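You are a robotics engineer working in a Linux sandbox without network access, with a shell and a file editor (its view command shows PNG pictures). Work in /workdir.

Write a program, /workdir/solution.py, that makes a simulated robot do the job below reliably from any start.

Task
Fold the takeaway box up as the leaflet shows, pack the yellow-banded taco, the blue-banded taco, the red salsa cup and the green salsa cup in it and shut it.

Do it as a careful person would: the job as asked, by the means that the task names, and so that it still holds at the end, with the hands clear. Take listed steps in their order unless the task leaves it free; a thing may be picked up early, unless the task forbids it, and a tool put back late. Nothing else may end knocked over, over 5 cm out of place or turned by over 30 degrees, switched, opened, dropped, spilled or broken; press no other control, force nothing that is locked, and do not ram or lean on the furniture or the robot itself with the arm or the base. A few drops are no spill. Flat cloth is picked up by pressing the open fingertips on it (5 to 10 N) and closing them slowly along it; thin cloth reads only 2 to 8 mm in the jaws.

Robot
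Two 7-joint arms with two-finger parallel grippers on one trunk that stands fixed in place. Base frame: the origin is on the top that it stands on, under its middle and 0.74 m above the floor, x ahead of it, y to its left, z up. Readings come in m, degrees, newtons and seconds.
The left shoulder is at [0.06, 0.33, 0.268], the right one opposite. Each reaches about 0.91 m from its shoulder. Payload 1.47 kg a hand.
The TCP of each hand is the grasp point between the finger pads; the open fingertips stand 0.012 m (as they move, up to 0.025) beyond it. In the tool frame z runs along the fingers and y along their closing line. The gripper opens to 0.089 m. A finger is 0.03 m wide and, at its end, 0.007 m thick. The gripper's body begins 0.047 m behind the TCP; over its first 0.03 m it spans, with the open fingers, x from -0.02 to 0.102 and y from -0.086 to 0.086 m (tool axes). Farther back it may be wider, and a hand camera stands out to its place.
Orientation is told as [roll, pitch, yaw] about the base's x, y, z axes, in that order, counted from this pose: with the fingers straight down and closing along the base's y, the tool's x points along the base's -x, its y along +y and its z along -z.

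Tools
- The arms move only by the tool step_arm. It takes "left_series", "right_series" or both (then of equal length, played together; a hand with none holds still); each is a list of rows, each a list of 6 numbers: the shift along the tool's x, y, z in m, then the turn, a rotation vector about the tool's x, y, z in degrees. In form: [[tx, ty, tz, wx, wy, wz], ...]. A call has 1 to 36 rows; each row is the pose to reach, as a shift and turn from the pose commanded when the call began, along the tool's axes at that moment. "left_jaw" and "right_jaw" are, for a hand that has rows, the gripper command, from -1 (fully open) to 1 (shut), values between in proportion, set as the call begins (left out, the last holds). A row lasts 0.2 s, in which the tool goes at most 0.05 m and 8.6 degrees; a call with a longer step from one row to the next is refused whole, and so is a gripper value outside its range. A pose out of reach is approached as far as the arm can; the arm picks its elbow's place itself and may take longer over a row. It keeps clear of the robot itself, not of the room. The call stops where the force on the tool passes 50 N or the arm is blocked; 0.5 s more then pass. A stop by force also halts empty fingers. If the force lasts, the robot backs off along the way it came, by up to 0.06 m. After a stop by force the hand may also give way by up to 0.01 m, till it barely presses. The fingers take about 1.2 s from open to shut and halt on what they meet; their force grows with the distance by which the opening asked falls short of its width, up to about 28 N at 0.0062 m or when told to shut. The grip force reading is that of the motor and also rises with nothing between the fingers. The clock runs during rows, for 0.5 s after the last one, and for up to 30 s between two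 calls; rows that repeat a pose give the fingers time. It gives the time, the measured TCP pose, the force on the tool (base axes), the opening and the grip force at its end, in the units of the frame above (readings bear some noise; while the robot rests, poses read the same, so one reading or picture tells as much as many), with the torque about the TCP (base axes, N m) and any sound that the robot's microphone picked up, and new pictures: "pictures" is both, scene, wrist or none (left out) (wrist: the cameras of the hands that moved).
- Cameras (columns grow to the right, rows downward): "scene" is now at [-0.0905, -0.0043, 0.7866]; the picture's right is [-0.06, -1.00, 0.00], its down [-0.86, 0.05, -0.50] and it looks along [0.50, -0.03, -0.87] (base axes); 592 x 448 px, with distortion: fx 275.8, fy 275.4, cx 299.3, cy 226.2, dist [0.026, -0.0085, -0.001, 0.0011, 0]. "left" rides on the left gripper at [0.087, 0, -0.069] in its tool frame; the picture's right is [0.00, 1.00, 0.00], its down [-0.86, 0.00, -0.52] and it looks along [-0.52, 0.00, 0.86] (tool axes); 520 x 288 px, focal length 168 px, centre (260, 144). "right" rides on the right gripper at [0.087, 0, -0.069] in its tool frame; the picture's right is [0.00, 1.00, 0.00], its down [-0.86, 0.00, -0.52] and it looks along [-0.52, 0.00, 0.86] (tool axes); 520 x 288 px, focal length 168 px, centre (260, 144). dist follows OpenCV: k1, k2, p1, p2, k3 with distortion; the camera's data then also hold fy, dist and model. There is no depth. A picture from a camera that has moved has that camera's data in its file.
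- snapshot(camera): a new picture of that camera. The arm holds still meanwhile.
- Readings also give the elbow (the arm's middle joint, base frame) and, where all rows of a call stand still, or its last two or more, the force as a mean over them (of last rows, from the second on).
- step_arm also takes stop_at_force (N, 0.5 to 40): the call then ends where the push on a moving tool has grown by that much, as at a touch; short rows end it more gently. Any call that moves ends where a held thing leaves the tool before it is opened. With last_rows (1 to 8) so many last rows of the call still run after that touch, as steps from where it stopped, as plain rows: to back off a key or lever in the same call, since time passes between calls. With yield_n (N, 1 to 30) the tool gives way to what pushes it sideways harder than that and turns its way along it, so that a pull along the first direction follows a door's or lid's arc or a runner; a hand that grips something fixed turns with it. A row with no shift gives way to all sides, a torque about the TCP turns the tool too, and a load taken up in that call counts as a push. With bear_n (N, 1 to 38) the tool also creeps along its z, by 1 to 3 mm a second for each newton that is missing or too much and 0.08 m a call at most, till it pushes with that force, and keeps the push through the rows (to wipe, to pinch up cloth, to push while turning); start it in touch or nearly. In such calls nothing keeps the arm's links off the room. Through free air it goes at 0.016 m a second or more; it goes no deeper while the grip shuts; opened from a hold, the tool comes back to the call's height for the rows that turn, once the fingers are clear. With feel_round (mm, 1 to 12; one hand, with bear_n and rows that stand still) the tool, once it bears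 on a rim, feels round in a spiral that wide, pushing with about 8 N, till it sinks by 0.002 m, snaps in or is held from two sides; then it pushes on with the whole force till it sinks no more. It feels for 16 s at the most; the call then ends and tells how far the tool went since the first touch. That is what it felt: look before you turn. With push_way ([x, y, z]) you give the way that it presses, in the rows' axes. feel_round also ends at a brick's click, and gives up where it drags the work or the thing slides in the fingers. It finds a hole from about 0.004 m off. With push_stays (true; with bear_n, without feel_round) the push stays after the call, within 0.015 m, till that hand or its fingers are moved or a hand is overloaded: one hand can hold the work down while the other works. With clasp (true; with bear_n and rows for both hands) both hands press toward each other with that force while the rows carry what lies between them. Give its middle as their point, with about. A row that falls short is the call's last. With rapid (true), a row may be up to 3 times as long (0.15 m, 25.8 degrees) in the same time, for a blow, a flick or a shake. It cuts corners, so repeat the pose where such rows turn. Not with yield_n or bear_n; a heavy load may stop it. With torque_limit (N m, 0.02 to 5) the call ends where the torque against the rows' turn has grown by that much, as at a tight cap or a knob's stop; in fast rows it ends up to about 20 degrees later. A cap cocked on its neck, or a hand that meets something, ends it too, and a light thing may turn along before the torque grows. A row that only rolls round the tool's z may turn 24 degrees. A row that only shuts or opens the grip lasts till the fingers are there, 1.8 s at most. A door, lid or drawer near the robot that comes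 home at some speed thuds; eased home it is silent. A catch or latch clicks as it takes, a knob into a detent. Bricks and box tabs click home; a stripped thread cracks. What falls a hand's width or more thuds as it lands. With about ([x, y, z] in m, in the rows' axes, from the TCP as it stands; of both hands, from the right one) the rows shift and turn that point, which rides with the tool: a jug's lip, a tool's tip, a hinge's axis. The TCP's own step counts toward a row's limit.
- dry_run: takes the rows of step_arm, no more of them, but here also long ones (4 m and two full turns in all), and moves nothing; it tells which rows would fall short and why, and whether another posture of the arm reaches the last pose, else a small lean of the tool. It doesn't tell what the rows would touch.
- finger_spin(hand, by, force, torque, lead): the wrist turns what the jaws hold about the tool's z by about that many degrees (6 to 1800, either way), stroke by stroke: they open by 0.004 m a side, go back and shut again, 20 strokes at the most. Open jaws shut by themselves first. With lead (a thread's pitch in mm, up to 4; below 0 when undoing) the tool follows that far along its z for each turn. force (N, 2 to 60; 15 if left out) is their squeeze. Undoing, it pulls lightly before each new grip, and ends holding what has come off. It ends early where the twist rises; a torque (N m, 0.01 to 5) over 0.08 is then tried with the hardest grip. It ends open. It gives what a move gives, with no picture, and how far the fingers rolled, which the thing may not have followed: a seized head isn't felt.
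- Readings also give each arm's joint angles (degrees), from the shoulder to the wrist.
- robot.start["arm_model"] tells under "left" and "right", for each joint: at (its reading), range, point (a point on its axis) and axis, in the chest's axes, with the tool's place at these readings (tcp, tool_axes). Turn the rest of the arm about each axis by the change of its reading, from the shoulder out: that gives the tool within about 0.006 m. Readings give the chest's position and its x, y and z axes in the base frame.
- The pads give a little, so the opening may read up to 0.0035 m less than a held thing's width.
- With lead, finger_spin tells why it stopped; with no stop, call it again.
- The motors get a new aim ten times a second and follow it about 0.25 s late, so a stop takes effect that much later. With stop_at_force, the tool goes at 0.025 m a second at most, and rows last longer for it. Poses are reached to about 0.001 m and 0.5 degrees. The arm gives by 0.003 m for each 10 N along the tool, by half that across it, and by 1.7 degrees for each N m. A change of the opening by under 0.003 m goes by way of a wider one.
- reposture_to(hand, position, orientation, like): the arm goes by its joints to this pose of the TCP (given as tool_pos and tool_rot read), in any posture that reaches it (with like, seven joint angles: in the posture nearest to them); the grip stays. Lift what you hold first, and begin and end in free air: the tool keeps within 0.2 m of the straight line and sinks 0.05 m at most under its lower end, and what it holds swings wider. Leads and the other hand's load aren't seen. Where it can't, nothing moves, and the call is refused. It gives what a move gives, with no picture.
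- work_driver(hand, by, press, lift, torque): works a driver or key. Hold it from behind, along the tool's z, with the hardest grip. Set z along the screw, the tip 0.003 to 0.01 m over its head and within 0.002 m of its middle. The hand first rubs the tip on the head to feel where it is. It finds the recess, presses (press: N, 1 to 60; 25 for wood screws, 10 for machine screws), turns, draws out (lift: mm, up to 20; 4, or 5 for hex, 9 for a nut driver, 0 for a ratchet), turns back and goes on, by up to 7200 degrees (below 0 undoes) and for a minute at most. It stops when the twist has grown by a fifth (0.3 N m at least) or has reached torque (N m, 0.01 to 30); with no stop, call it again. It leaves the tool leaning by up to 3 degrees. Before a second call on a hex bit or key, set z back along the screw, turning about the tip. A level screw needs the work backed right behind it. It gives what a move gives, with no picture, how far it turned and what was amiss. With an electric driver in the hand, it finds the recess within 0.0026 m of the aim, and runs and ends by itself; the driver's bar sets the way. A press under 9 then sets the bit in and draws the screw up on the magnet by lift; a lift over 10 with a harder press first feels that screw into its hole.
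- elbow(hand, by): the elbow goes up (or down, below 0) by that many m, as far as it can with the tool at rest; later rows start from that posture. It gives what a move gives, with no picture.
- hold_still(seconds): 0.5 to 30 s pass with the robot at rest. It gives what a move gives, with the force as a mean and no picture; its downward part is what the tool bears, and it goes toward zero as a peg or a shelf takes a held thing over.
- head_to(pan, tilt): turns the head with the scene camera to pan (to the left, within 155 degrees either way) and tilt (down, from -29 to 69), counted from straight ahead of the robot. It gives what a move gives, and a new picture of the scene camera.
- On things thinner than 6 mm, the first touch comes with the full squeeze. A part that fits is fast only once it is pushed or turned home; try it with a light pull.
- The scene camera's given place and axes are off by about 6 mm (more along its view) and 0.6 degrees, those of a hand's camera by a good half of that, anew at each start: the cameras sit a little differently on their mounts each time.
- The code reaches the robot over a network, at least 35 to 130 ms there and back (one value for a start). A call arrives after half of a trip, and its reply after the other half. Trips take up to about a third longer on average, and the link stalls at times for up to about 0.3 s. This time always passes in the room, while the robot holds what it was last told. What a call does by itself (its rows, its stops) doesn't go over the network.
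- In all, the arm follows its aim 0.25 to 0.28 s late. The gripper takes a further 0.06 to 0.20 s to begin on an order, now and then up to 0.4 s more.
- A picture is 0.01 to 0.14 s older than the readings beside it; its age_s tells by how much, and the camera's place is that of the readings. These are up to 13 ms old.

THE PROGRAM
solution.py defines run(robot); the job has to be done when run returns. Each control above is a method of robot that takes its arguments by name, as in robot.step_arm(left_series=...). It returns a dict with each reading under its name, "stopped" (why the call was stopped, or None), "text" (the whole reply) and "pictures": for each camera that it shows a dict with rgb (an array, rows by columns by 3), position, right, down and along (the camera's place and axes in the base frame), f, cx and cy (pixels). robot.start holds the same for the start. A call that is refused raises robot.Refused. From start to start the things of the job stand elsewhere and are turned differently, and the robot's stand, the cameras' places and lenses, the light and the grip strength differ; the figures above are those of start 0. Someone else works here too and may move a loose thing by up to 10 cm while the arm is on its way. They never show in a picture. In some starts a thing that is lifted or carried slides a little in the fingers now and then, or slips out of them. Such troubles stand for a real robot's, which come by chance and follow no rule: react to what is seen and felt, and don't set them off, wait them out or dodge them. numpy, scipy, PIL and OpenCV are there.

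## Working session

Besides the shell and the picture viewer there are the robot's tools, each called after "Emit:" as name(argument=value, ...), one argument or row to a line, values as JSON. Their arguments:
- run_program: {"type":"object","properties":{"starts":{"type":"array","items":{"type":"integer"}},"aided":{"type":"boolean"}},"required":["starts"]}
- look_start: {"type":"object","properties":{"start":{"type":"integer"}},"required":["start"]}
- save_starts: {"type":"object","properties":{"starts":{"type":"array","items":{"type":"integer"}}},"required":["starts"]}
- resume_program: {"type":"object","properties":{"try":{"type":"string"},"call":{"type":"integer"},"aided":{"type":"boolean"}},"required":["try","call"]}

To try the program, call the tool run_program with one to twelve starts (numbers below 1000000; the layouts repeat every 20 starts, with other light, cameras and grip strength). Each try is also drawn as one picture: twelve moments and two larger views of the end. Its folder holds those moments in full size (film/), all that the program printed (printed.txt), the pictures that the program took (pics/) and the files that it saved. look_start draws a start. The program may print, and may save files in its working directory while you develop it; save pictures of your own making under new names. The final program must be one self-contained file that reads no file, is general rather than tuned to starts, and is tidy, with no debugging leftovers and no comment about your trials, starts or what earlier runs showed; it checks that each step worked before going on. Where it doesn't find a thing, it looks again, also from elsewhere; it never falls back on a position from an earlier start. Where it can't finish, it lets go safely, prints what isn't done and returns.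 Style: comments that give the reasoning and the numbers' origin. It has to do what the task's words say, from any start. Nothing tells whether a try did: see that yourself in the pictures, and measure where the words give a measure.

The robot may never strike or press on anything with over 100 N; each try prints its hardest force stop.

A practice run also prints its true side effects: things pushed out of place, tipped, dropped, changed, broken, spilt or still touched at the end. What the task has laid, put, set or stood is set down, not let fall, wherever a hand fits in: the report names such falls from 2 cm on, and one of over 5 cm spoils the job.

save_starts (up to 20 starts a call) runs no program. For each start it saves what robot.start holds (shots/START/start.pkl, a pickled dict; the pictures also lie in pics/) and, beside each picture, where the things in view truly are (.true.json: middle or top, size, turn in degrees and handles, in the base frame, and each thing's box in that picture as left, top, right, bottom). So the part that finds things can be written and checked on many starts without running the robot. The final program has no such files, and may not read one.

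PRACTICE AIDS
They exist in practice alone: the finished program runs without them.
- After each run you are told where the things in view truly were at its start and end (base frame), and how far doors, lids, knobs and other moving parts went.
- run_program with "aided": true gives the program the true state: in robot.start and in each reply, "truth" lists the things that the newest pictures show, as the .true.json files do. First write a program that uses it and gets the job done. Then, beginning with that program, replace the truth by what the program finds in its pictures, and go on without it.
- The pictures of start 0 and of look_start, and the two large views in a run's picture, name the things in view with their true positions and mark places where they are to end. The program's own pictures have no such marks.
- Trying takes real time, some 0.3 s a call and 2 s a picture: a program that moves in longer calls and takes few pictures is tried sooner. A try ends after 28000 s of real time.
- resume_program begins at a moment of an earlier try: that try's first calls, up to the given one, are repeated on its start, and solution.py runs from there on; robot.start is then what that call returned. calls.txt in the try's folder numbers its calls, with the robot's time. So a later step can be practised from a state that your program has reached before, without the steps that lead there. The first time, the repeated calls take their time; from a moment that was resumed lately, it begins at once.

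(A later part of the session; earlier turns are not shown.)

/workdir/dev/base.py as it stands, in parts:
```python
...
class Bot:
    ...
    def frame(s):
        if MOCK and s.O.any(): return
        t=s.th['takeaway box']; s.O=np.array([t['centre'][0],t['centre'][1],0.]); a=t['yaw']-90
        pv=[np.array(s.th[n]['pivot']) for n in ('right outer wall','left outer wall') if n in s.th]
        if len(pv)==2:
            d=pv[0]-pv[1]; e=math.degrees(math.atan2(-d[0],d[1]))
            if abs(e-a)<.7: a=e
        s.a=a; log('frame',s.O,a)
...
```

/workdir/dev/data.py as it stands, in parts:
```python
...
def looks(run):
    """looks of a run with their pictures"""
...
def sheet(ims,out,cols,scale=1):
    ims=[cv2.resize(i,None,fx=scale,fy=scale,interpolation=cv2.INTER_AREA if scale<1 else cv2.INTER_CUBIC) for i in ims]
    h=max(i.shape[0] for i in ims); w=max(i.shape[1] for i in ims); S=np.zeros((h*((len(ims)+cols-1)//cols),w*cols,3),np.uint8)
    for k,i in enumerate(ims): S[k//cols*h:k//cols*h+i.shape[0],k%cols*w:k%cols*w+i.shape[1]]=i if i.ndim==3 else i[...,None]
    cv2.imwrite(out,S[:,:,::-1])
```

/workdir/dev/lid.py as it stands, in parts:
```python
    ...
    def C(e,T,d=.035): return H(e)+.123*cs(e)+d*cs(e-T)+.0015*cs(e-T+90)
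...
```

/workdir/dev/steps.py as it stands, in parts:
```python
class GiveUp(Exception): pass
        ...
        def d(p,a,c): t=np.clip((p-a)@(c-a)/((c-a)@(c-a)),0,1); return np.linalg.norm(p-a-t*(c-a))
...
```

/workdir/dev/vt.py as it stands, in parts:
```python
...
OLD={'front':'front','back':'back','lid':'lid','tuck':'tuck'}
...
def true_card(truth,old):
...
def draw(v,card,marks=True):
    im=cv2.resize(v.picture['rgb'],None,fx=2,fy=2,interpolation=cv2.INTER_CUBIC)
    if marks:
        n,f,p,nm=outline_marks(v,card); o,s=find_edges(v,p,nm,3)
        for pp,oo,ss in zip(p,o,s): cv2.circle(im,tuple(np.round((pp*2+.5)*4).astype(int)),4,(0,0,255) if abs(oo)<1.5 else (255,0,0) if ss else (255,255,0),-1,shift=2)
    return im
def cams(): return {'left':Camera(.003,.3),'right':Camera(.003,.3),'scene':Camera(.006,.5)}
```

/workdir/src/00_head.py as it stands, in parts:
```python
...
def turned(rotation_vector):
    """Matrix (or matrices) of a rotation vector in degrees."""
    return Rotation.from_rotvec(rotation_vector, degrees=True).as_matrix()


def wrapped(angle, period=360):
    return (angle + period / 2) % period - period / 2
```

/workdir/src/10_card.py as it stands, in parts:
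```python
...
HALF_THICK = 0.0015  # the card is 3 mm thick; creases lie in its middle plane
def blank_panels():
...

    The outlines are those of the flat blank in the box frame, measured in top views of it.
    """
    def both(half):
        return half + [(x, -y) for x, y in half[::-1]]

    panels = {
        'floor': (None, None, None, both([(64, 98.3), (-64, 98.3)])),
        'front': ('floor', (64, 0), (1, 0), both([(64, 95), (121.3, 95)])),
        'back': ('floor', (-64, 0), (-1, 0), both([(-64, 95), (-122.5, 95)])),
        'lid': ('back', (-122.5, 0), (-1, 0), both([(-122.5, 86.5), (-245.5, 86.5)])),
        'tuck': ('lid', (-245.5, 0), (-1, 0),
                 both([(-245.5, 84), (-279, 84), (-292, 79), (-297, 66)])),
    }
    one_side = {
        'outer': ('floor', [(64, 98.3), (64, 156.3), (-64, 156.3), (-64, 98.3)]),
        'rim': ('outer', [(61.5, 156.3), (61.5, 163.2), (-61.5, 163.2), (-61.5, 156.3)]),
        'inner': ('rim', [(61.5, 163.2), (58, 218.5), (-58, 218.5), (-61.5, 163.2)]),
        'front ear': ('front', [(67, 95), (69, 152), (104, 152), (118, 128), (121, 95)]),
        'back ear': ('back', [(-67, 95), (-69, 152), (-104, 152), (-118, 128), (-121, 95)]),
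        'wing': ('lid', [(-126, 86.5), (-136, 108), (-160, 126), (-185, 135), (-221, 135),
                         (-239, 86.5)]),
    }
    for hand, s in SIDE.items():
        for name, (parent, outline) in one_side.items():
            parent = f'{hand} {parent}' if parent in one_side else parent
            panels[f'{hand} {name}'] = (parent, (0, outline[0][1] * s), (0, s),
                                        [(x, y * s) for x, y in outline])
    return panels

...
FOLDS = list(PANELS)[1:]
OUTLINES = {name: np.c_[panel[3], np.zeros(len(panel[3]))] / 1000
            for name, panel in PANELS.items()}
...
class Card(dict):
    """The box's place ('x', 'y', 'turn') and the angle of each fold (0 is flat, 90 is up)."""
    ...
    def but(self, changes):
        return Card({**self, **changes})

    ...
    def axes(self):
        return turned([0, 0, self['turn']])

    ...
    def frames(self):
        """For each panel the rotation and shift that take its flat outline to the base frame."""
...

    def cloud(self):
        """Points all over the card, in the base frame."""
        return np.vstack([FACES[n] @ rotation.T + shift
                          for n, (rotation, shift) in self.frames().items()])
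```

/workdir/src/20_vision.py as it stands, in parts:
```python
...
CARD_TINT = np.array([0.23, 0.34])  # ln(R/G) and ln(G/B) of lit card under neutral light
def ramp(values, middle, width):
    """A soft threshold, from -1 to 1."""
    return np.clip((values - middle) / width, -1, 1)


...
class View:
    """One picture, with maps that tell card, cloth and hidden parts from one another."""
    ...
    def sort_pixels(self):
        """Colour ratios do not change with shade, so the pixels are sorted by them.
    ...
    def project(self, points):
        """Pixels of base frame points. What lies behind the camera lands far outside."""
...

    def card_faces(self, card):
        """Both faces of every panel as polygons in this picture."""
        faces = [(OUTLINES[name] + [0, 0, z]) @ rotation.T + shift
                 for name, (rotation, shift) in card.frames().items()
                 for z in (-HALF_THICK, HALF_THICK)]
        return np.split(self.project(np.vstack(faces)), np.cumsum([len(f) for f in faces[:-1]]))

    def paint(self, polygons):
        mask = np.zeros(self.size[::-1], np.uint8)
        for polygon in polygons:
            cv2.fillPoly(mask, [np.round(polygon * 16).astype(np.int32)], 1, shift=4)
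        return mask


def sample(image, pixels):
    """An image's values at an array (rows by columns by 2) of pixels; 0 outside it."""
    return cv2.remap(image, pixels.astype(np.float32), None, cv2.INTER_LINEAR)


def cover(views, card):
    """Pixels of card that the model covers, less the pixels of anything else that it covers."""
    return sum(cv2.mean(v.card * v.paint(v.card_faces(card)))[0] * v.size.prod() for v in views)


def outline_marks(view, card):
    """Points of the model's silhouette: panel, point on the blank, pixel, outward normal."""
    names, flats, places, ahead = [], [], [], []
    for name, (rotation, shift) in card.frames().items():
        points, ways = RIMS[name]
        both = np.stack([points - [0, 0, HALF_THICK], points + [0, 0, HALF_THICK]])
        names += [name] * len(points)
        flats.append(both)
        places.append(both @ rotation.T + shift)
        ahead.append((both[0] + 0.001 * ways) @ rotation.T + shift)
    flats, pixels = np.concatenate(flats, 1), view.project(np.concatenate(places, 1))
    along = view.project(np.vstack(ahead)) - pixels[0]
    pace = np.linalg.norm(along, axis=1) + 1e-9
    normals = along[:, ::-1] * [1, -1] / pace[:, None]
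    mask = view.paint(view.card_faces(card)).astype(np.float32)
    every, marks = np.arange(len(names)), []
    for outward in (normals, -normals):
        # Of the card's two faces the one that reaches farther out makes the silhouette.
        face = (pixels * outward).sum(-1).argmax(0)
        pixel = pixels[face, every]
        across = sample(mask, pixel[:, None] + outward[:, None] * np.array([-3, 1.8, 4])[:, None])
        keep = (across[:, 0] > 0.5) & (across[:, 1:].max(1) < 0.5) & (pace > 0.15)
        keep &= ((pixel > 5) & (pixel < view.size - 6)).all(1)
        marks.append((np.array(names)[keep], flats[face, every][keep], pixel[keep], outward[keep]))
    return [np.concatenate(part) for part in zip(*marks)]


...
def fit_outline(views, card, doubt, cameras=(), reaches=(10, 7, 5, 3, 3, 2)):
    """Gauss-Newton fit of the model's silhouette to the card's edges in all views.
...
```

View /tmp/a.png

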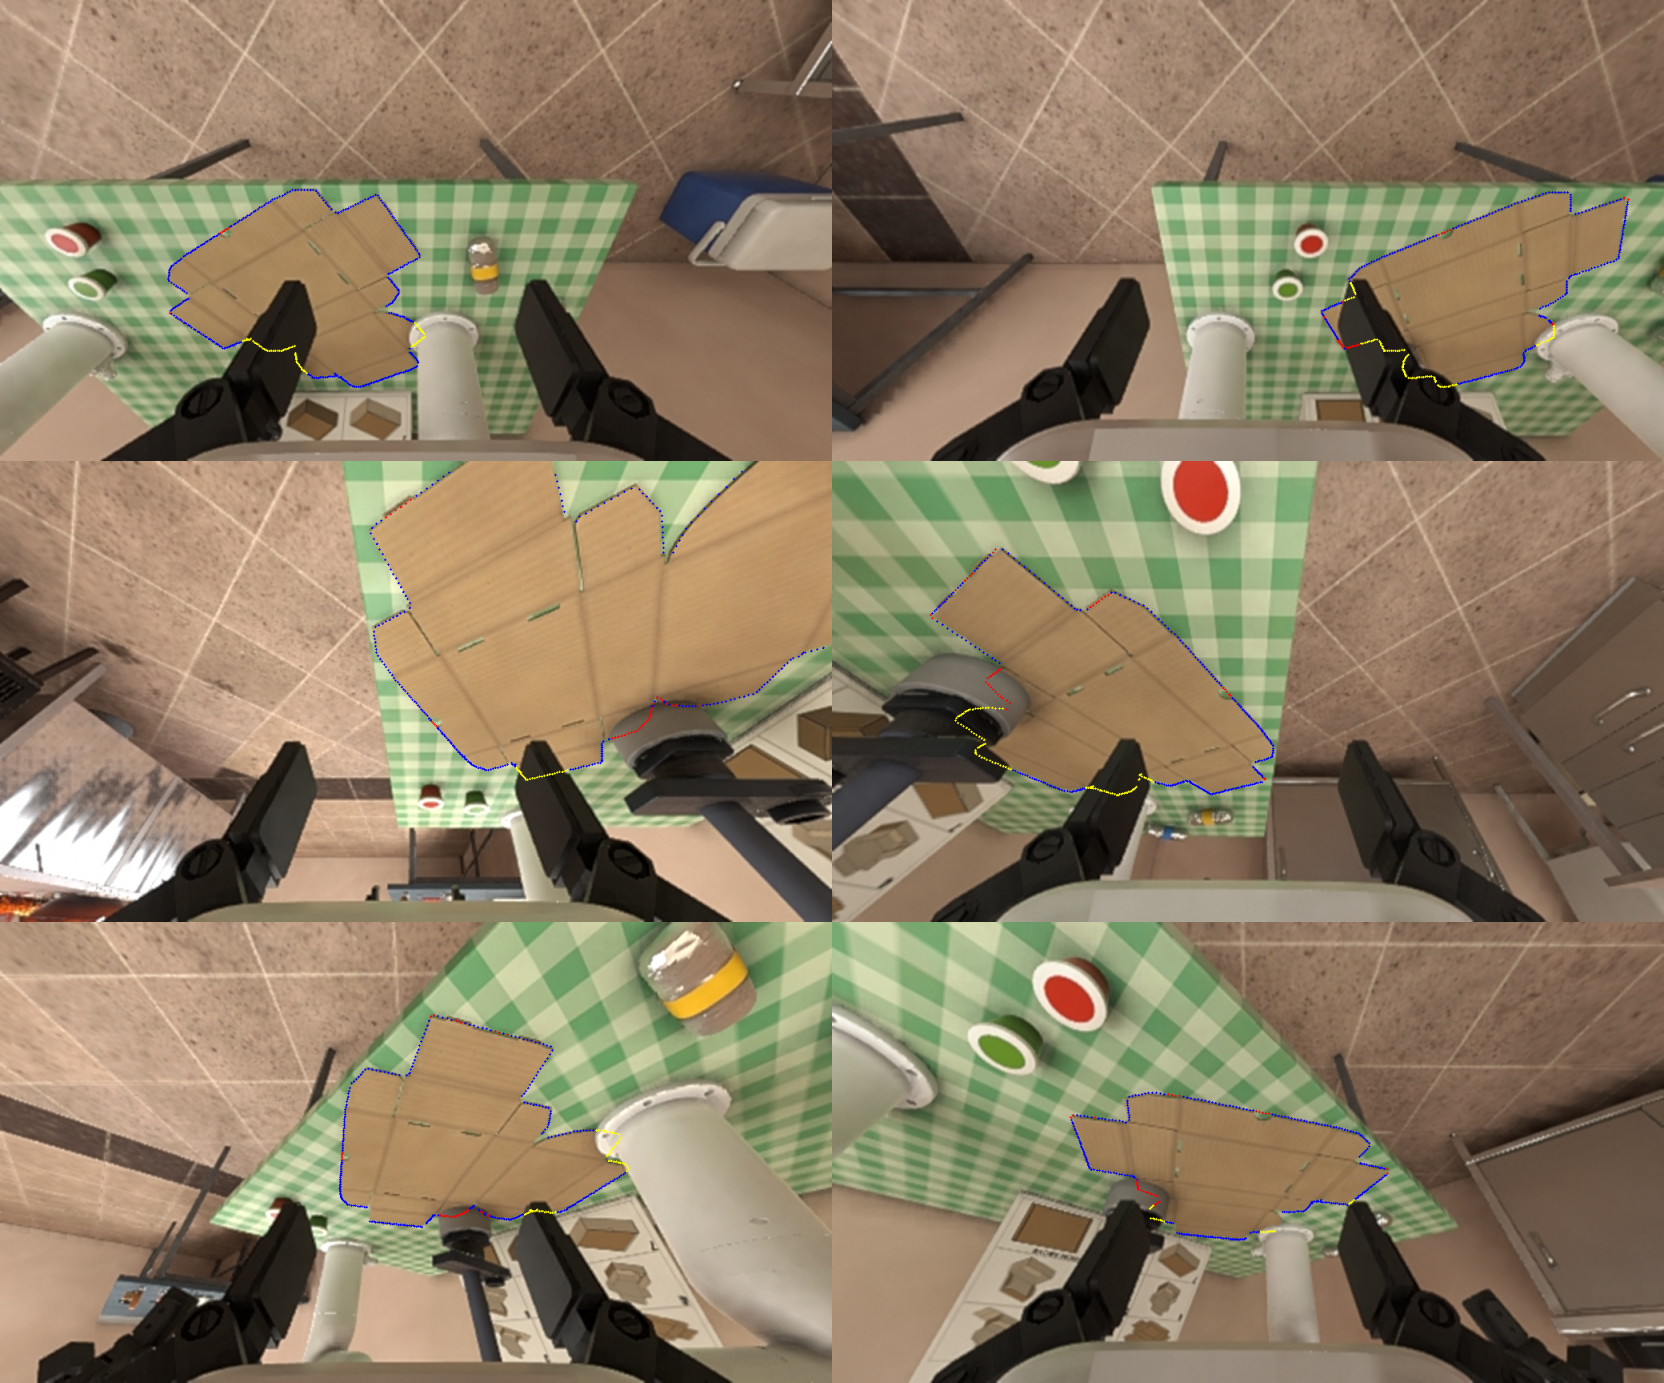

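```bash
cat > /tmp/t.py <<'E'
exec(open('/workdir/dev/vt.py').read())
res=.0004; X,Y=np.meshgrid(np.arange(-.31,.135,res),np.arange(0,.235,res)); acc=np.zeros(X.shape+(3,)); wt=np.zeros(X.shape)
for r in ('067_start0','067_start8','067_start17','067_start6'):
    L=looks(r); C=cams(); V=[View(C[c],p) for l in L[:3] for c,p in l['pics'].items()]
    T,_=true_card(L[0]['truth'],{}); c,q=fit_outline(V,T,{'x':.02,'y':.02,'turn':5},list(C.values()))
    for v in V:
        for s in (1,-1):
            P=np.stack([X,s*Y,0*X+.0025],-1)@c.axes.T+c.origin; uv=v.project(P); d=P-v.place; D=np.linalg.norm(d,axis=-1)
            w=sample(v.shown,uv)*(v.focal[0]/168*(-d[...,2]/D)**1.5/D*.2)**8
            acc+=w[...,None]*np.dstack([sample(v.card,uv)*100+128]*3)*.5+.5*w[...,None]*sample(v.rgb,uv); wt+=w
im=(acc/np.maximum(wt,1e-12)[...,None]).astype(np.uint8); im=cv2.resize(im,None,fx=1.5,fy=1.5,interpolation=cv2.INTER_CUBIC); k=1.5/res
for x in range(-300,131,10): cv2.line(im,(round((x/1000+.31)*k),0),(round((x/1000+.31)*k),8 if x%50 else 20),(255,255,0),1)
for y in range(0,231,10): cv2.line(im,(0,round(y/1000*k)),(8 if y%50 else 20,round(y/1000*k)),(255,255,0),1)
for n,o in OUTLINES.items(): cv2.polylines(im,[np.round(((o[:,:2]+[.31,0])*k+.25)*16).astype(np.int32)],True,(255,0,0),1,shift=4)
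cv2.imwrite('/tmp/a.png',im[:,:,::-1])
E
python3 /tmp/t.py
```

```text
(no output)
```

View /tmp/a.png

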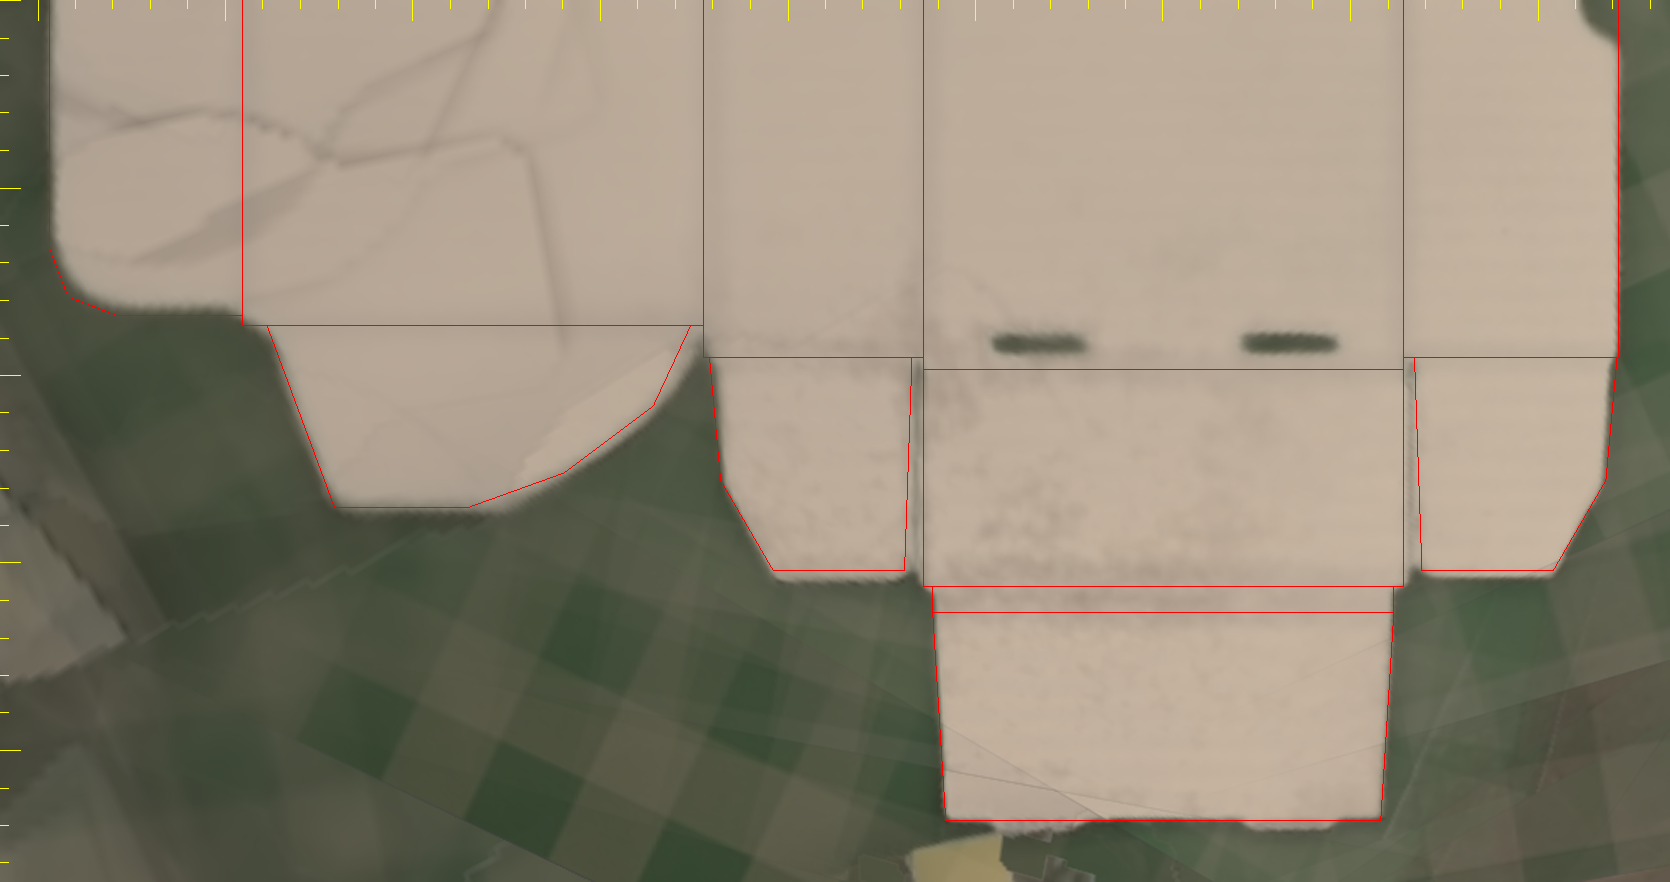

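```bash
cd /workdir; python3 - <<'E'
s=open('src/10_card.py').read()
s=s.replace("""both([(64, 95), (121.3, 95)])),""","""
                  both([(64, 95), (121.2, 95), (121.2, 11), (113, 6)])),""").replace("(1, 0), \n","(1, 0),\n")
s=s.replace("both([(-245.5, 84), (-279, 84), (-292, 79), (-297, 66)])","both([(-245.5, 82.4), (-278, 82.4), (-291, 77), (-296.3, 64)])")
s=s.replace("[(61.5, 163.2), (58, 218.5), (-58, 218.5), (-61.5, 163.2)]),","""[(61.5, 163.2), (58, 218.5), (46, 218.5), (44, 221.2), (22, 221.2),
                          (20, 218.5), (-20, 218.5), (-22, 221.2), (-44, 221.2), (-46, 218.5),
                          (-58, 218.5), (-61.5, 163.2)]),""")
s=s.replace("[(67, 95), (69, 152), (104, 152), (118, 128), (121, 95)]","[(67, 95), (69, 154), (103, 154), (117.6, 129), (120.5, 95)]")
s=s.replace("[(-67, 95), (-69, 152), (-104, 152), (-118, 128), (-121, 95)]","[(-67, 95), (-69, 154), (-103, 154), (-117.6, 129), (-120.5, 95)]")
s=s.replace("""[(-126, 86.5), (-136, 108), (-160, 126), (-185, 135), (-221, 135),
                         (-239, 86.5)]""","""[(-123, 86.5), (-125, 96), (-136.5, 111.5), (-158, 128.3),
                         (-178, 136.8), (-220.7, 136.8), (-240, 86.5)]""")
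open('src/10_card.py','w').write(s)
E
cat >> src/20_vision.py <<'E'
def scan(views, card, key, values):
    """The card with one value changed to the one that covers best; ties go to the first."""
    scores = [cover(views, card.but({key: v})) - 1.5 * abs(v - card[key]) * (key in FOLDS)
              for v in values]
    return card.but({key: values[int(np.argmax(scores))]})


def track(views, expected, worked):
    """Fit the card, starting from what is expected after the given folds have been worked."""
    card = Card(expected)
    for _ in range(2):
        for key, step in (('x', 0.004), ('y', 0.004), ('turn', 2)):
            card = scan(views, card, key, card[key] + step * np.arange(-5, 6))
        for key in worked:
            card = scan(views, card, key, expected[key] + np.arange(-132, 31, 6))
    doubt = {key: 8 if key in worked else 2 for key in FOLDS}
    return fit_outline(views, card, {'x': 0.02, 'y': 0.02, 'turn': 6, **doubt})


E
cat > /tmp/t.py <<'E'
exec(open('/workdir/dev/vt.py').read())
np.set_printoptions(precision=1,suppress=True,linewidth=150,sign=' ')
for r in sys.argv[1:]:
    L=looks(r); C=cams(); V=[View(C[c],p) for l in L[:3] for c,p in l['pics'].items()]
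    T,_=true_card(L[0]['truth'],{})
    c,q=fit_outline(V,T,{'x':.02,'y':.02,'turn':5},list(C.values()))
    print(r,round(q,2),np.array([(c['x']-T['x'])*1000,(c['y']-T['y'])*1000,c['turn']-T['turn']]),*[x.error*[1e3,1e3,1e3,1,1,1] for x in C.values()])
    for i,l in enumerate(L[3:],3):
        if l['kind']!='box': continue
        exp={OLD[k]:v for k,v in l['ang'].items() if k in OLD}; prev={OLD[k]:v for k,v in L[i-1]['ang'].items() if k in OLD}
        T0=T; T,seen=true_card(l['truth'],T); worked=[k for k in FOLDS if abs(exp[k]-T0[k])>3]
        e=c.but({k:exp[k] for k in worked})
        if np.linalg.norm(l['O']-T0.origin)>.004: e.update(x=l['O'][0],y=l['O'][1],turn=l['a'])
        t0=time.time(); V=[View(C[k],p) for k,p in l['pics'].items()]; c,q=track(V,e,worked)
        print(i,f'{q:.2f} {time.time()-t0:.0f}s',np.array([(c['x']-T['x'])*1000,(c['y']-T['y'])*1000,c['turn']-T['turn']]),' '.join(f"{''.join(w[0] for w in k.split())}:{c[k]:.0f}/{T[k]:.0f}" for k in FOLDS if k in seen and abs(c[k]-T[k])>3))
        sheet([draw(v,c) for v in V],f'/tmp/v_{r}_{i}.png',3,.7)
E
python3 /tmp/t.py 067_start0 067_start17
```

```text
067_start0 0.96 [ 0.8  0.6 -0. ] [ 0.8 -0.9 -1.8 -0.3  0.3 -0.5] [ 3.4 -0.  -2.9  0.2  0.1 -0.1] [ 4.3 -1.5 -7.6 -0.1 -0.1 -0.1]
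3 0.94 4s [ 1.4  0.5 -0.1] 
4 0.95 1s [ 1.1  0.1  0.2] 
5 0.90 2s [ 1.6  0.1 -0.1] 
6 0.91 2s [ 1.5  0.2  0.1] 
7 0.91 2s [ 1.3  0.5 -0.1] lr:56/52
8 0.91 3s [ 1.6  0.5  0.4] lr:55/52
9 0.89 3s [ 1.7 -0.1  0.3] lr:55/52
10 0.94 4s [ 1.7 -0.4  0.4] lr:55/52 lbe:87/84
11 0.94 3s [ 1.6 -0.1  0.3] lr:55/51 lbe:87/84 rbe:88/85
12 0.93 5s [ 2.3 -0.5  0.2] lr:54/51 lbe:87/84 rr:81/87
13 0.93 5s [ 2.  -0.   0.2] lr:83/86 rr:82/87
14 0.93 3s [ 1.9 -0.2 -0.1] lr:83/86 rr:81/87
16 0.92 4s [ 1.7 -0.1 -0.1] lr:83/86 rr:81/87
18 0.93 3s [ 1.7 -0.2 -0. ] lr:83/86 rr:81/87
19 0.92 3s [ 1.5 -0.2 -0.1] lr:83/86 rr:82/87
21 0.93 4s [ 1.5 -0.2 -0.1] lr:83/86 rr:82/87
23 0.92 4s [ 2.   0.5  0. ] lr:83/86 rr:82/87
25 0.92 4s [ 2.1  0.2  0. ] lr:83/86 ro:93/90 rr:82/87
26 0.94 4s [ 2.   0.2 -0.1] lr:83/86 ro:93/90 rr:82/87
27 0.95 4s [ 1.5  0.5  0.2] lr:83/86 rr:82/87
28 0.97 4s [ 1.8 -0.5  0. ] lr:83/86 rr:82/87
29 0.96 5s [13.6  0.3 -0.6] l:87/91 lr:83/86 ro:94/90 rr:82/87
067_start17 0.98 [ 1.3  0.7  0.1] [-1.1 -1.2  2.3  0.  -0.3 -0.3] [ 2.5  0.7  3.2 -0.4  0.2 -0.3] [ 4.4 -0.9  2.8 -0.3  0.5 -0.7]
3 0.98 3s [ 1.   1.4  0. ] 
4 0.96 1s [ 1.2  1.   0.1] 
5 0.95 2s [ 1.1  1.4 -0.1] 
6 0.95 2s [ 1.9  0.8 -0.1] 
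7 0.95 2s [ 1.9  1.  -0.1] 
8 0.96 3s [ 1.8  0.4  0.2] 
9 0.96 3s [ 1.2  0.8  0. ] 
10 0.96 4s [ 1.6  0.8 -0.1] lbe:89/84
11 0.98 3s [ 1.5  0.5 -0.1] lbe:89/84 rbe:91/84
12 0.98 5s [ 1.1 -0.   0.1] lbe:89/84 rr:81/87 ri:96/92
13 0.98 5s [ 1.8  1.  -0.1] lr:80/89 li:95/91 rr:81/87 ri:96/92
14 0.96 4s [ 1.1  0.6 -0.3] lr:80/89 li:95/91 rr:80/87 ri:96/92
16 0.96 3s [ 1.1  0.8 -0.3] lr:79/89 li:95/91 rr:80/87 ri:96/92
18 0.96 3s [ 1.2  0.7 -0.3] lr:79/89 li:96/91 rr:80/87 ri:96/92
19 0.97 3s [ 1.2  0.5 -0.3] lr:79/89 li:96/91 rr:79/87 ri:96/92
21 0.97 3s [ 1.1  0.6 -0.3] lr:78/89 li:96/91 ro:93/90 rr:79/87 ri:96/92
23 0.97 3s [ 1.2  0.5 -0.3] lr:78/89 li:96/91 ro:93/90 rr:79/87 ri:96/92
24 0.98 3s [ 1.1  1.  -0.3] lr:78/89 li:96/91 ro:93/90 rr:78/87 ri:96/92
25 0.96 4s [ 1.2  1.  -0.3] lr:77/89 li:96/91 rr:78/87 ri:96/92
26 0.98 3s [ 0.9  1.   0.2] f:88/91 lr:77/89 li:96/91 ro:93/90 rr:78/87 ri:96/92
27 0.99 4s [ 0.7  0.8  0. ] f:88/91 lr:77/89 rr:78/87
```

```bash
cd /workdir; python3 - <<'E'
s=open('src/20_vision.py').read()
s=s[:s.index('def scan(')]+'''def scan(views, card, key, values):
    """The card with one fold set to the value that covers best; a far one must do better."""
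    scores = [cover(views, card.but({key: v})) - 1.5 * abs(v - card[key]) for v in values]
    return card.but({key: values[int(np.argmax(scores))]})


def grid(middle, spans, steps):
    """All combinations of values round a middle, as rows."""
    lines = [m + np.arange(-round(r / s), round(r / s) + 1) * s
             for m, r, s in zip(middle, spans, steps)]
    return np.stack(np.meshgrid(*lines), -1).reshape(-1, len(lines))


def placed(points, places):
    """The points (rows) put at each of the places (rows of x, y, turn)."""
    rotations = turned(np.outer(places[:, 2], [0, 0, 1]))
    return points @ rotations.transpose(0, 2, 1) + (places * [1, 1, 0])[:, None]


def search(views, card, shift, turn):
    """The card moved, by up to shift and turn, to where most of it lies on card pixels."""
    points = card.but({'x': 0, 'y': 0, 'turn': 0}).cloud()[::17]
    best = [card['x'], card['y'], card['turn']]
    for spans, steps in (((shift, shift, turn), (0.015, 0.015, 7.5)),
                         ((0.012, 0.012, 6), (0.004, 0.004, 2))):
        places = grid(best, spans, steps)
        scores = [sum(sample(v.card, v.project(placed(points, part))).sum(1) for v in views)
                  for part in np.array_split(places, len(places) // 1000 + 1)]
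        best = places[np.concatenate(scores).argmax()]
    return card.but(dict(zip(('x', 'y', 'turn'), best)))


def track(views, card, worked, loose):
    """Fit the card. Worked folds may be anywhere, loose ones near their last angle."""
    for key in worked:
        card = scan(views, card, key, np.arange(-60, 125, 6))
    doubt = {key: 8 if key in worked else 2 for key in FOLDS if key in loose or key in worked}
    return fit_outline(views, card, {'x': 0.02, 'y': 0.02, 'turn': 6, **doubt})


def learn_cast(views, card):
    """Measure each camera's colour cast on the flat blank, and sort the pixels anew."""
    for camera in {view.camera for view in views}:
        tints = []
        for view in views:
            if view.camera is camera:
                inside = cv2.erode(view.paint(view.card_faces(card)), np.ones((7, 7))) > 0
                inside &= (view.shown > 0) & (view.red > 0.08)
                tints.append(np.c_[view.red[inside], view.warm[inside]])
        if sum(map(len, tints)) > 500:
            camera.cast += np.median(np.vstack(tints), 0) - CARD_TINT
    for view in views:
        view.sort_pixels()


def table_edge(views, card):
    """The x at which the green cloth ends, or None.

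    The cloth hangs down beyond the edge, so only cameras over the table are asked.
    """
    xs, ys = np.arange(0.25, 0.55, 0.001), np.arange(-0.4, 0.4, 0.005)
    table = np.stack([*np.meshgrid(xs, ys), np.zeros((len(ys), len(xs)))], -1)
    ends = []
    for view in views:
        pixels = view.project(table)
        clear = view.shown * (1 - cv2.dilate(view.paint(view.card_faces(card)), np.ones((5, 5))))
        cloth = sample(ramp(-view.red, -0.08, 0.05) * clear, pixels)
        step = cv2.filter2D(cloth, -1, np.array([[1.0] * 10 + [0] + [-1.0] * 10]) / 20)
        end = xs[step.argmax(1)]
        ends += list(end[(step.max(1) > 0.7) & (end > view.place[0])])
    return np.median(ends) if len(ends) > 20 else None


# ---------------------------------------------------------------------------- seeing the food

TACOS = ('yellow-banded taco', 'blue-banded taco')
CUPS = ('red salsa cup', 'green salsa cup')
TACO_SIZE = np.array([0.104, 0.039, 0.028])  # measured in top views; the band is 25 mm wide
CUP_WIDTH, CUP_HEIGHT = 0.045, 0.030  # the lid: a 30 mm disc of colour in a white ring


def taco_model():
    """Points on a taco, a bar with round ends, their normals, and which are on the band."""
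    x, angle = grid((0, 90), (0.05, 130), (0.0025, 10)).T
    slim = np.sqrt(1 - (np.maximum(np.abs(x) - 0.034, 0) / 0.018) ** 2)
    normals = np.c_[0 * x, np.cos(np.radians(angle)), np.sin(np.radians(angle))]
    points = normals * slim[:, None] * TACO_SIZE / 2 + np.c_[x, 0 * x, 0 * x + TACO_SIZE[2] / 2]
    return points, normals, np.abs(x) < 0.0126


def cup_model():
    """Points on a cup's lid, their normals, and which are on the coloured disc."""
    flat = grid((0, 0), (0.022, 0.022), (0.002, 0.002))
    radius = np.linalg.norm(flat, axis=1)
    flat, radius = flat[radius < CUP_WIDTH / 2], radius[radius < CUP_WIDTH / 2]
    points = np.c_[flat, np.full(len(flat), CUP_HEIGHT)]
    return points, np.tile([0, 0, 1.0], (len(flat), 1)), radius < 0.015


FOOD_MODELS = {**dict.fromkeys(TACOS, taco_model()), **dict.fromkeys(CUPS, cup_model())}


def food_maps(view, name):
    """Where the food's own colour is, and where its foil or white ring may be (-1 to 1).

    The limits lie about half way between each colour's ratios and those of card and cloth.
    """
    red, warm = view.red, view.warm
    colour = {
        'yellow': np.minimum(ramp(warm, 1.0, 0.3), ramp(-np.abs(red - 0.35), -0.35, 0.1)),
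        'blue': np.minimum(ramp(-warm, 0.2, 0.2), ramp(-red, 0.4, 0.2)),
        'red': np.minimum(ramp(red, 0.75, 0.3), ramp(red - warm, 0.3, 0.2)),
        'green': np.minimum(ramp(warm, 0.7, 0.25), ramp(-red, 0.15, 0.1)),
    }[re.match(r'\\w+', name).group()]
    colour = np.minimum(colour, ramp(view.light, 0.25, 0.05))
    if name in CUPS:
        rest = np.minimum(ramp(-warm, -0.3, 0.15), ramp(-np.abs(red - 0.04), -0.3, 0.15))
    else:
        rest = np.minimum(ramp(red + 0.5 * (0.2 - warm), 0.0, 0.04), -colour)
    return colour, rest


def match_food(view, name, maps, place, height):
    """Refine a rough place (x, y, turn). Returns it, and how well colour and rest agree."""
    points, normals, coloured = FOOD_MODELS[name]
    turns = (90, 12, 3) if name in TACOS else (0, 0, 0)
    for shift, turn in zip((0.012, 0.003, 0.001), turns):
        places = grid(place, (shift, shift, turn), (shift / 2, shift / 2, min(turn / 3, 15) or 1))
        at = placed(points + [0, 0, height], places)
        # Each point counts by the area that it shows to the camera.
        facing = (placed(normals, places * [0, 0, 1]) * (view.place - at)).sum(2).clip(0)
        pixels = view.project(at)
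        scores = np.array([(sample(image, pixels) * facing)[:, part].sum(1)
                           / (facing[:, part].sum(1) + 1e-9)
                           for image, part in zip(maps, (coloured, ~coloured))])
        best = scores.sum(0).argmax()
        place = places[best]
    return place, scores[:, best]


def find_food(views, name, edge, height=0.0):
    """Where a food stands (x, y, turn) on a surface of that height, or None.

    Each patch of its colour that is on the table and of about its size is tried against its
    model. Of the good matches the one seen from nearest wins.
    """
    best, best_rank = None, 0.0
    top = height + (0.024 if name in TACOS else CUP_HEIGHT)
    for view in views:
        maps = food_maps(view, name)
        _, _, stats, middles = cv2.connectedComponentsWithStats((maps[0] > 0).astype(np.uint8))
        for pixels, middle in zip(stats[1:, cv2.CC_STAT_AREA], middles[1:]):
            ray = np.r_[(middle - view.centre) / view.focal, 1] @ view.axes
            depth = (top - view.place[2]) / min(ray[2], -1e-3)
            point = view.place + depth * ray
            area = pixels * (depth / view.focal[0]) ** 2 / np.linalg.norm(ray)
            on_table = -0.15 < point[0] < edge + 0.06 and abs(point[1]) < 0.65
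            if pixels < 15 or depth <= 0 or not on_table or not 0.00012 < area < 0.002:
                continue
            # One step of correction for the lens and the mount, which the ray leaves out.
            again = np.r_[(2 * middle - view.project(point) - view.centre) / view.focal, 1]
            again = again @ view.axes
            point = view.place + again * (top - view.place[2]) / min(again[2], -1e-3)
            place, scores = match_food(view, name, maps, [*point[:2], 0], height)
            rank = scores.mean() ** 3 * math.sqrt(pixels)
            if scores[0] > 0.3 and scores[1] > 0.0 and rank > best_rank:
                best, best_rank = place, rank
                DBG[:] = [scores, pixels]
    return best


'''
s=s.replace("""    return sum(cv2.mean(v.card * v.paint(v.card_faces(card)))[0] * v.size.prod() for v in views)""","""    faces = card.faces()
    masks = [view.paint(view.polygons(faces)) for view in views]
    return sum(cv2.mean(v.card, mask)[0] * cv2.countNonZero(mask) for v, mask in zip(views, masks))""")
s=s[:s.index('    def card_faces')]+'''    def paint(self, faces):
        """The mask of the pixels that these polygons of the base frame cover."""
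        mask = np.zeros(self.size[::-1], np.uint8)
        corners = np.round(self.project(np.vstack(faces)) * 16).astype(np.int32)
        for polygon in np.split(corners, np.cumsum([len(face) for face in faces[:-1]])):
            cv2.fillPoly(mask, [polygon], 1, shift=4)
        return mask


'''+s[s.index('def sample('):]
s=s.replace("view.paint(view.polygons(faces))","view.paint(faces)").replace("view.paint(view.card_faces(card))","view.paint(card.faces())")
open('src/20_vision.py','w').write(s)
s=open('src/10_card.py').read()
s=s.replace("    def cloud(self):",'''    def faces(self):
        """Both faces of every panel, as polygons in the base frame."""
        return [(OUTLINES[name] + [0, 0, z]) @ rotation.T + shift
                for name, (rotation, shift) in self.frames().items()
                for z in (-HALF_THICK, HALF_THICK)]

    def cloud(self):''')
open('src/10_card.py','w').write(s)
E
cat > /tmp/t.py <<'E'
exec(open('/workdir/dev/vt.py').read()); DBG=[]
np.set_printoptions(precision=1,suppress=True,linewidth=150,sign=' ')
for r in sys.argv[1:]:
    L=looks(r); C=cams(); V=[View(C[c],p) for l in L[:3] for c,p in l['pics'].items()]
    T,_=true_card(L[0]['truth'],{}); t0=time.time()
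    c=search(V[:3],Card({'x':.25}),.2,75); t1=time.time()-t0; learn_cast(V,c)
    c,q=fit_outline(V,c,{'x':.02,'y':.02,'turn':5},list(C.values())); edge=table_edge(V,c)
    print(r,f'{t1:.1f}s',round(q,2),np.array([(c['x']-T['x'])*1000,(c['y']-T['y'])*1000,c['turn']-T['turn']]),'edge',[table_edge([v],c) for v in V if table_edge([v],c)],edge)
    tr={}
    for i,l in enumerate(L):
        tr.update({t['name']:t for t in l['truth']})
        if not(i==0 or i>=14 and i<27): continue
        V=[View(C[k],p) for k,p in l['pics'].items()]; o=[]; t0=time.time()
        for n in TACOS+CUPS:
            if l['kind'] in TACOS+CUPS and n!=l['kind'] or n not in tr: continue
            t=tr[n]; inb=t['centre'][2]>(.016); p=find_food(V,n,edge,.003*inb)
            if i and l['kind']=='box' and not inb: continue
            o.append(n[0]+('*' if inb else '')+(':-' if p is None else f"{np.r_[(p[:2]-t['centre'][:2])*1000,wrapped(p[2]-t['yaw'],180)*(n in TACOS)].round().astype(int).tolist()}({DBG[0][0]:.1f},{DBG[0][1]:.1f},{DBG[1]})".replace(' ','')))
        if o: print(i,l['kind'][:3],f'{time.time()-t0:.1f}s',*o)
E
python3 /tmp/t.py 067_start0 067_start17 067_start8 067_start6
```

```text
067_start0 2.9s 0.97 [ 0.8  0.7 -0. ] edge [np.float64(0.40700000000000014), np.float64(0.40800000000000014), np.float64(0.40600000000000014), np.float64(0.40700000000000014), np.float64(0.40700000000000014)] 0.40700000000000014
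0 sur 1.6s y:- b:- r[1,-1,0](0.5,0.9,76) g[1,-1,0](0.5,0.8,106)
15 yel 0.5s y[2,0,-1](0.4,0.8,499)
16 box 1.3s y*[2,-4,16](0.4,1.0,148)
17 blu 0.5s b:-
18 box 1.0s y*[3,-6,19](0.4,1.0,123) b*:-
19 box 1.1s y*:- b*:-
20 red 0.0s r[1,-1,0](0.9,0.8,512)
21 box 1.1s y*:- b*:- r*[24,-5,0](0.8,0.3,622)
22 red 0.1s r*[22,4,0](0.5,0.6,586)
23 box 1.2s y*:- b*:- r*[18,-13,0](0.7,0.0,125)
24 gre 0.0s g[1,-1,0](0.8,0.8,478)
25 box 1.0s y*:- b*:- r*[16,-9,0](0.6,0.2,117) g*[2,1,0](0.6,0.8,134)
26 box 1.2s y*:- b*:- r*[15,-9,0](0.6,0.2,123) g*[2,1,0](0.6,0.8,131)
067_start17 1.5s 0.98 [ 1.2  0.8  0.1] edge [np.float64(0.40800000000000014), np.float64(0.40800000000000014), np.float64(0.40700000000000014), np.float64(0.40600000000000014), np.float64(0.40800000000000014)] 0.40700000000000014
0 sur 1.1s y:- b:- r[0,0,0](0.4,0.9,100) g:-
15 yel 0.5s y[1,0,0](0.4,0.8,511)
16 box 0.7s y*:-
17 blu 0.3s b:-
18 box 0.9s y*:- b*:-
19 box 0.9s y*:- b*:-
20 red 0.0s r[0,0,0](0.8,0.9,486)
21 box 1.0s y*:- b*:- r*[1,2,0](0.4,0.9,86)
22 gre 0.0s g[1,0,0](0.7,0.9,477)
23 box 1.0s y*:- b*:- r*[1,2,0](0.4,0.9,87) g*[1,1,0](0.4,0.9,122)
24 box 1.0s y*:- b*:- r*[2,2,0](0.4,0.9,83) g*[1,2,0](0.4,0.9,114)
25 box 1.0s y*:- b*:- r*[1,1,0](0.4,0.9,88) g*[2,2,0](0.4,0.9,121)
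26 box 1.0s y*:- b*:- r*[1,2,0](0.4,0.9,80) g*[1,1,0](0.4,0.9,115)
067_start8 1.4s 0.98 [-0.8  0.4 -0.1] edge [np.float64(0.40600000000000014), np.float64(0.40600000000000014), np.float64(0.40600000000000014), np.float64(0.40500000000000014), np.float64(0.40600000000000014)] 0.40600000000000014
0 sur 1.5s y:- b:- r[0,1,0](0.6,0.8,132) g:-
15 yel 0.3s y[-3,0,1](0.3,0.8,536)
16 box 1.3s y*[-1,-5,17](0.4,1.0,147)
17 blu 0.6s b:-
18 box 1.2s y*[0,-6,21](0.4,1.0,132) b*:-
19 box 1.0s y*:- b*:-
20 red 0.0s r[0,1,0](0.9,0.8,475)
21 box 1.2s y*:- b*:- r*[0,0,0](0.6,0.8,102)
22 gre 0.0s g[0,1,0](0.9,0.8,533)
23 box 1.1s y*:- b*:- r*[0,1,0](0.6,0.8,101) g*[-1,1,0](0.6,0.8,136)
24 box 1.2s y*:- b*:- r*[0,1,0](0.6,0.8,102) g*[0,0,0](0.6,0.8,137)
25 box 1.2s y*:- b*:- r*[0,1,0](0.6,0.8,101) g*[0,1,0](0.7,0.8,139)
26 box 1.0s y*:- b*:- r*[0,1,0](0.6,0.8,97) g*[-1,1,0](0.6,0.8,137)
067_start6 1.5s 0.96 [ 0.4 -1.   0.1] edge [np.float64(0.3560000000000001), np.float64(0.3560000000000001), np.float64(0.3570000000000001), np.float64(0.3560000000000001), np.float64(0.3560000000000001)] 0.3560000000000001
0 sur 0.3s y:- b:- r[0,-1,0](0.5,0.9,93) g:-
```

```bash
cat > /tmp/t2.py <<'E'
exec(open('/workdir/dev/vt.py').read()); DBG=[]
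o=[]
for r,i,cam,n in (('067_start0',15,'right',TACOS[0]),('067_start0',17,'right',TACOS[1]),('067_start17',23,'left',TACOS[1]),('067_start17',23,'right',CUPS[0]),('067_start17',0,'scene',TACOS[1])):
    L=looks(r); C=cams(); V=[View(C[c],p) for l in L[:3] for c,p in l['pics'].items()]
    T,_=true_card(L[0]['truth'],{}); learn_cast(V,T); c,q=fit_outline(V,T,{'x':.02,'y':.02,'turn':5},list(C.values()))
    v=View(C[cam],L[i]['pics'][cam]); t=[t for t in L[i]['truth'] if t['name']==n][0]; m=food_maps(v,n)
    u=v.project(np.array(t['centre'])+[0,0,.012]).round().astype(int); print(n,v.rgb[u[1],u[0]],v.red[u[1],u[0]],v.warm[u[1],u[0]],v.light[u[1],u[0]])
    pts,nr,col=FOOD_MODELS[n]; pl=np.array([[*t['centre'][:2],t['yaw']]]); P=placed(pts+[0,0,t['foot_top_z'][0]],pl)[0]; f=(placed(nr,pl*[0,0,1])[0]*(v.place-P)).sum(1)>0; uv=v.project(P)
    R=50 if i in(15,17) else 25; cr=lambda im:cv2.resize(im[u[1]-R:u[1]+R,u[0]-R:u[0]+R],(300,300),interpolation=cv2.INTER_NEAREST)
    a=cr(v.picture['rgb']); b=a.copy()
    for p,cc in zip(uv[f],col[f]): cv2.circle(b,tuple(((p-u+R+.5)*150/R).astype(int)),0,(255,0,255) if cc else (0,255,255),-1)
    o+=[a,b]+[cr((x*127+128).astype(np.uint8)) for x in m]
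sheet(o,'/tmp/a.png',4,.8)
E
python3 /tmp/t2.py
```

```text
yellow-banded taco [164. 116.  21.] 0.2869825 1.5972956 1.405938
blue-banded taco [ 61.  97. 141.] -0.5018363 -0.37220398 1.0211004
blue-banded taco [ 53.  92. 138.] -0.53806925 -0.37799564 1.054755
red salsa cup [161.  67.  59.] 0.81536984 0.11398396 1.0391419
blue-banded taco [ 57.  93. 134.] -0.44640782 -0.33742133 1.0235465
```

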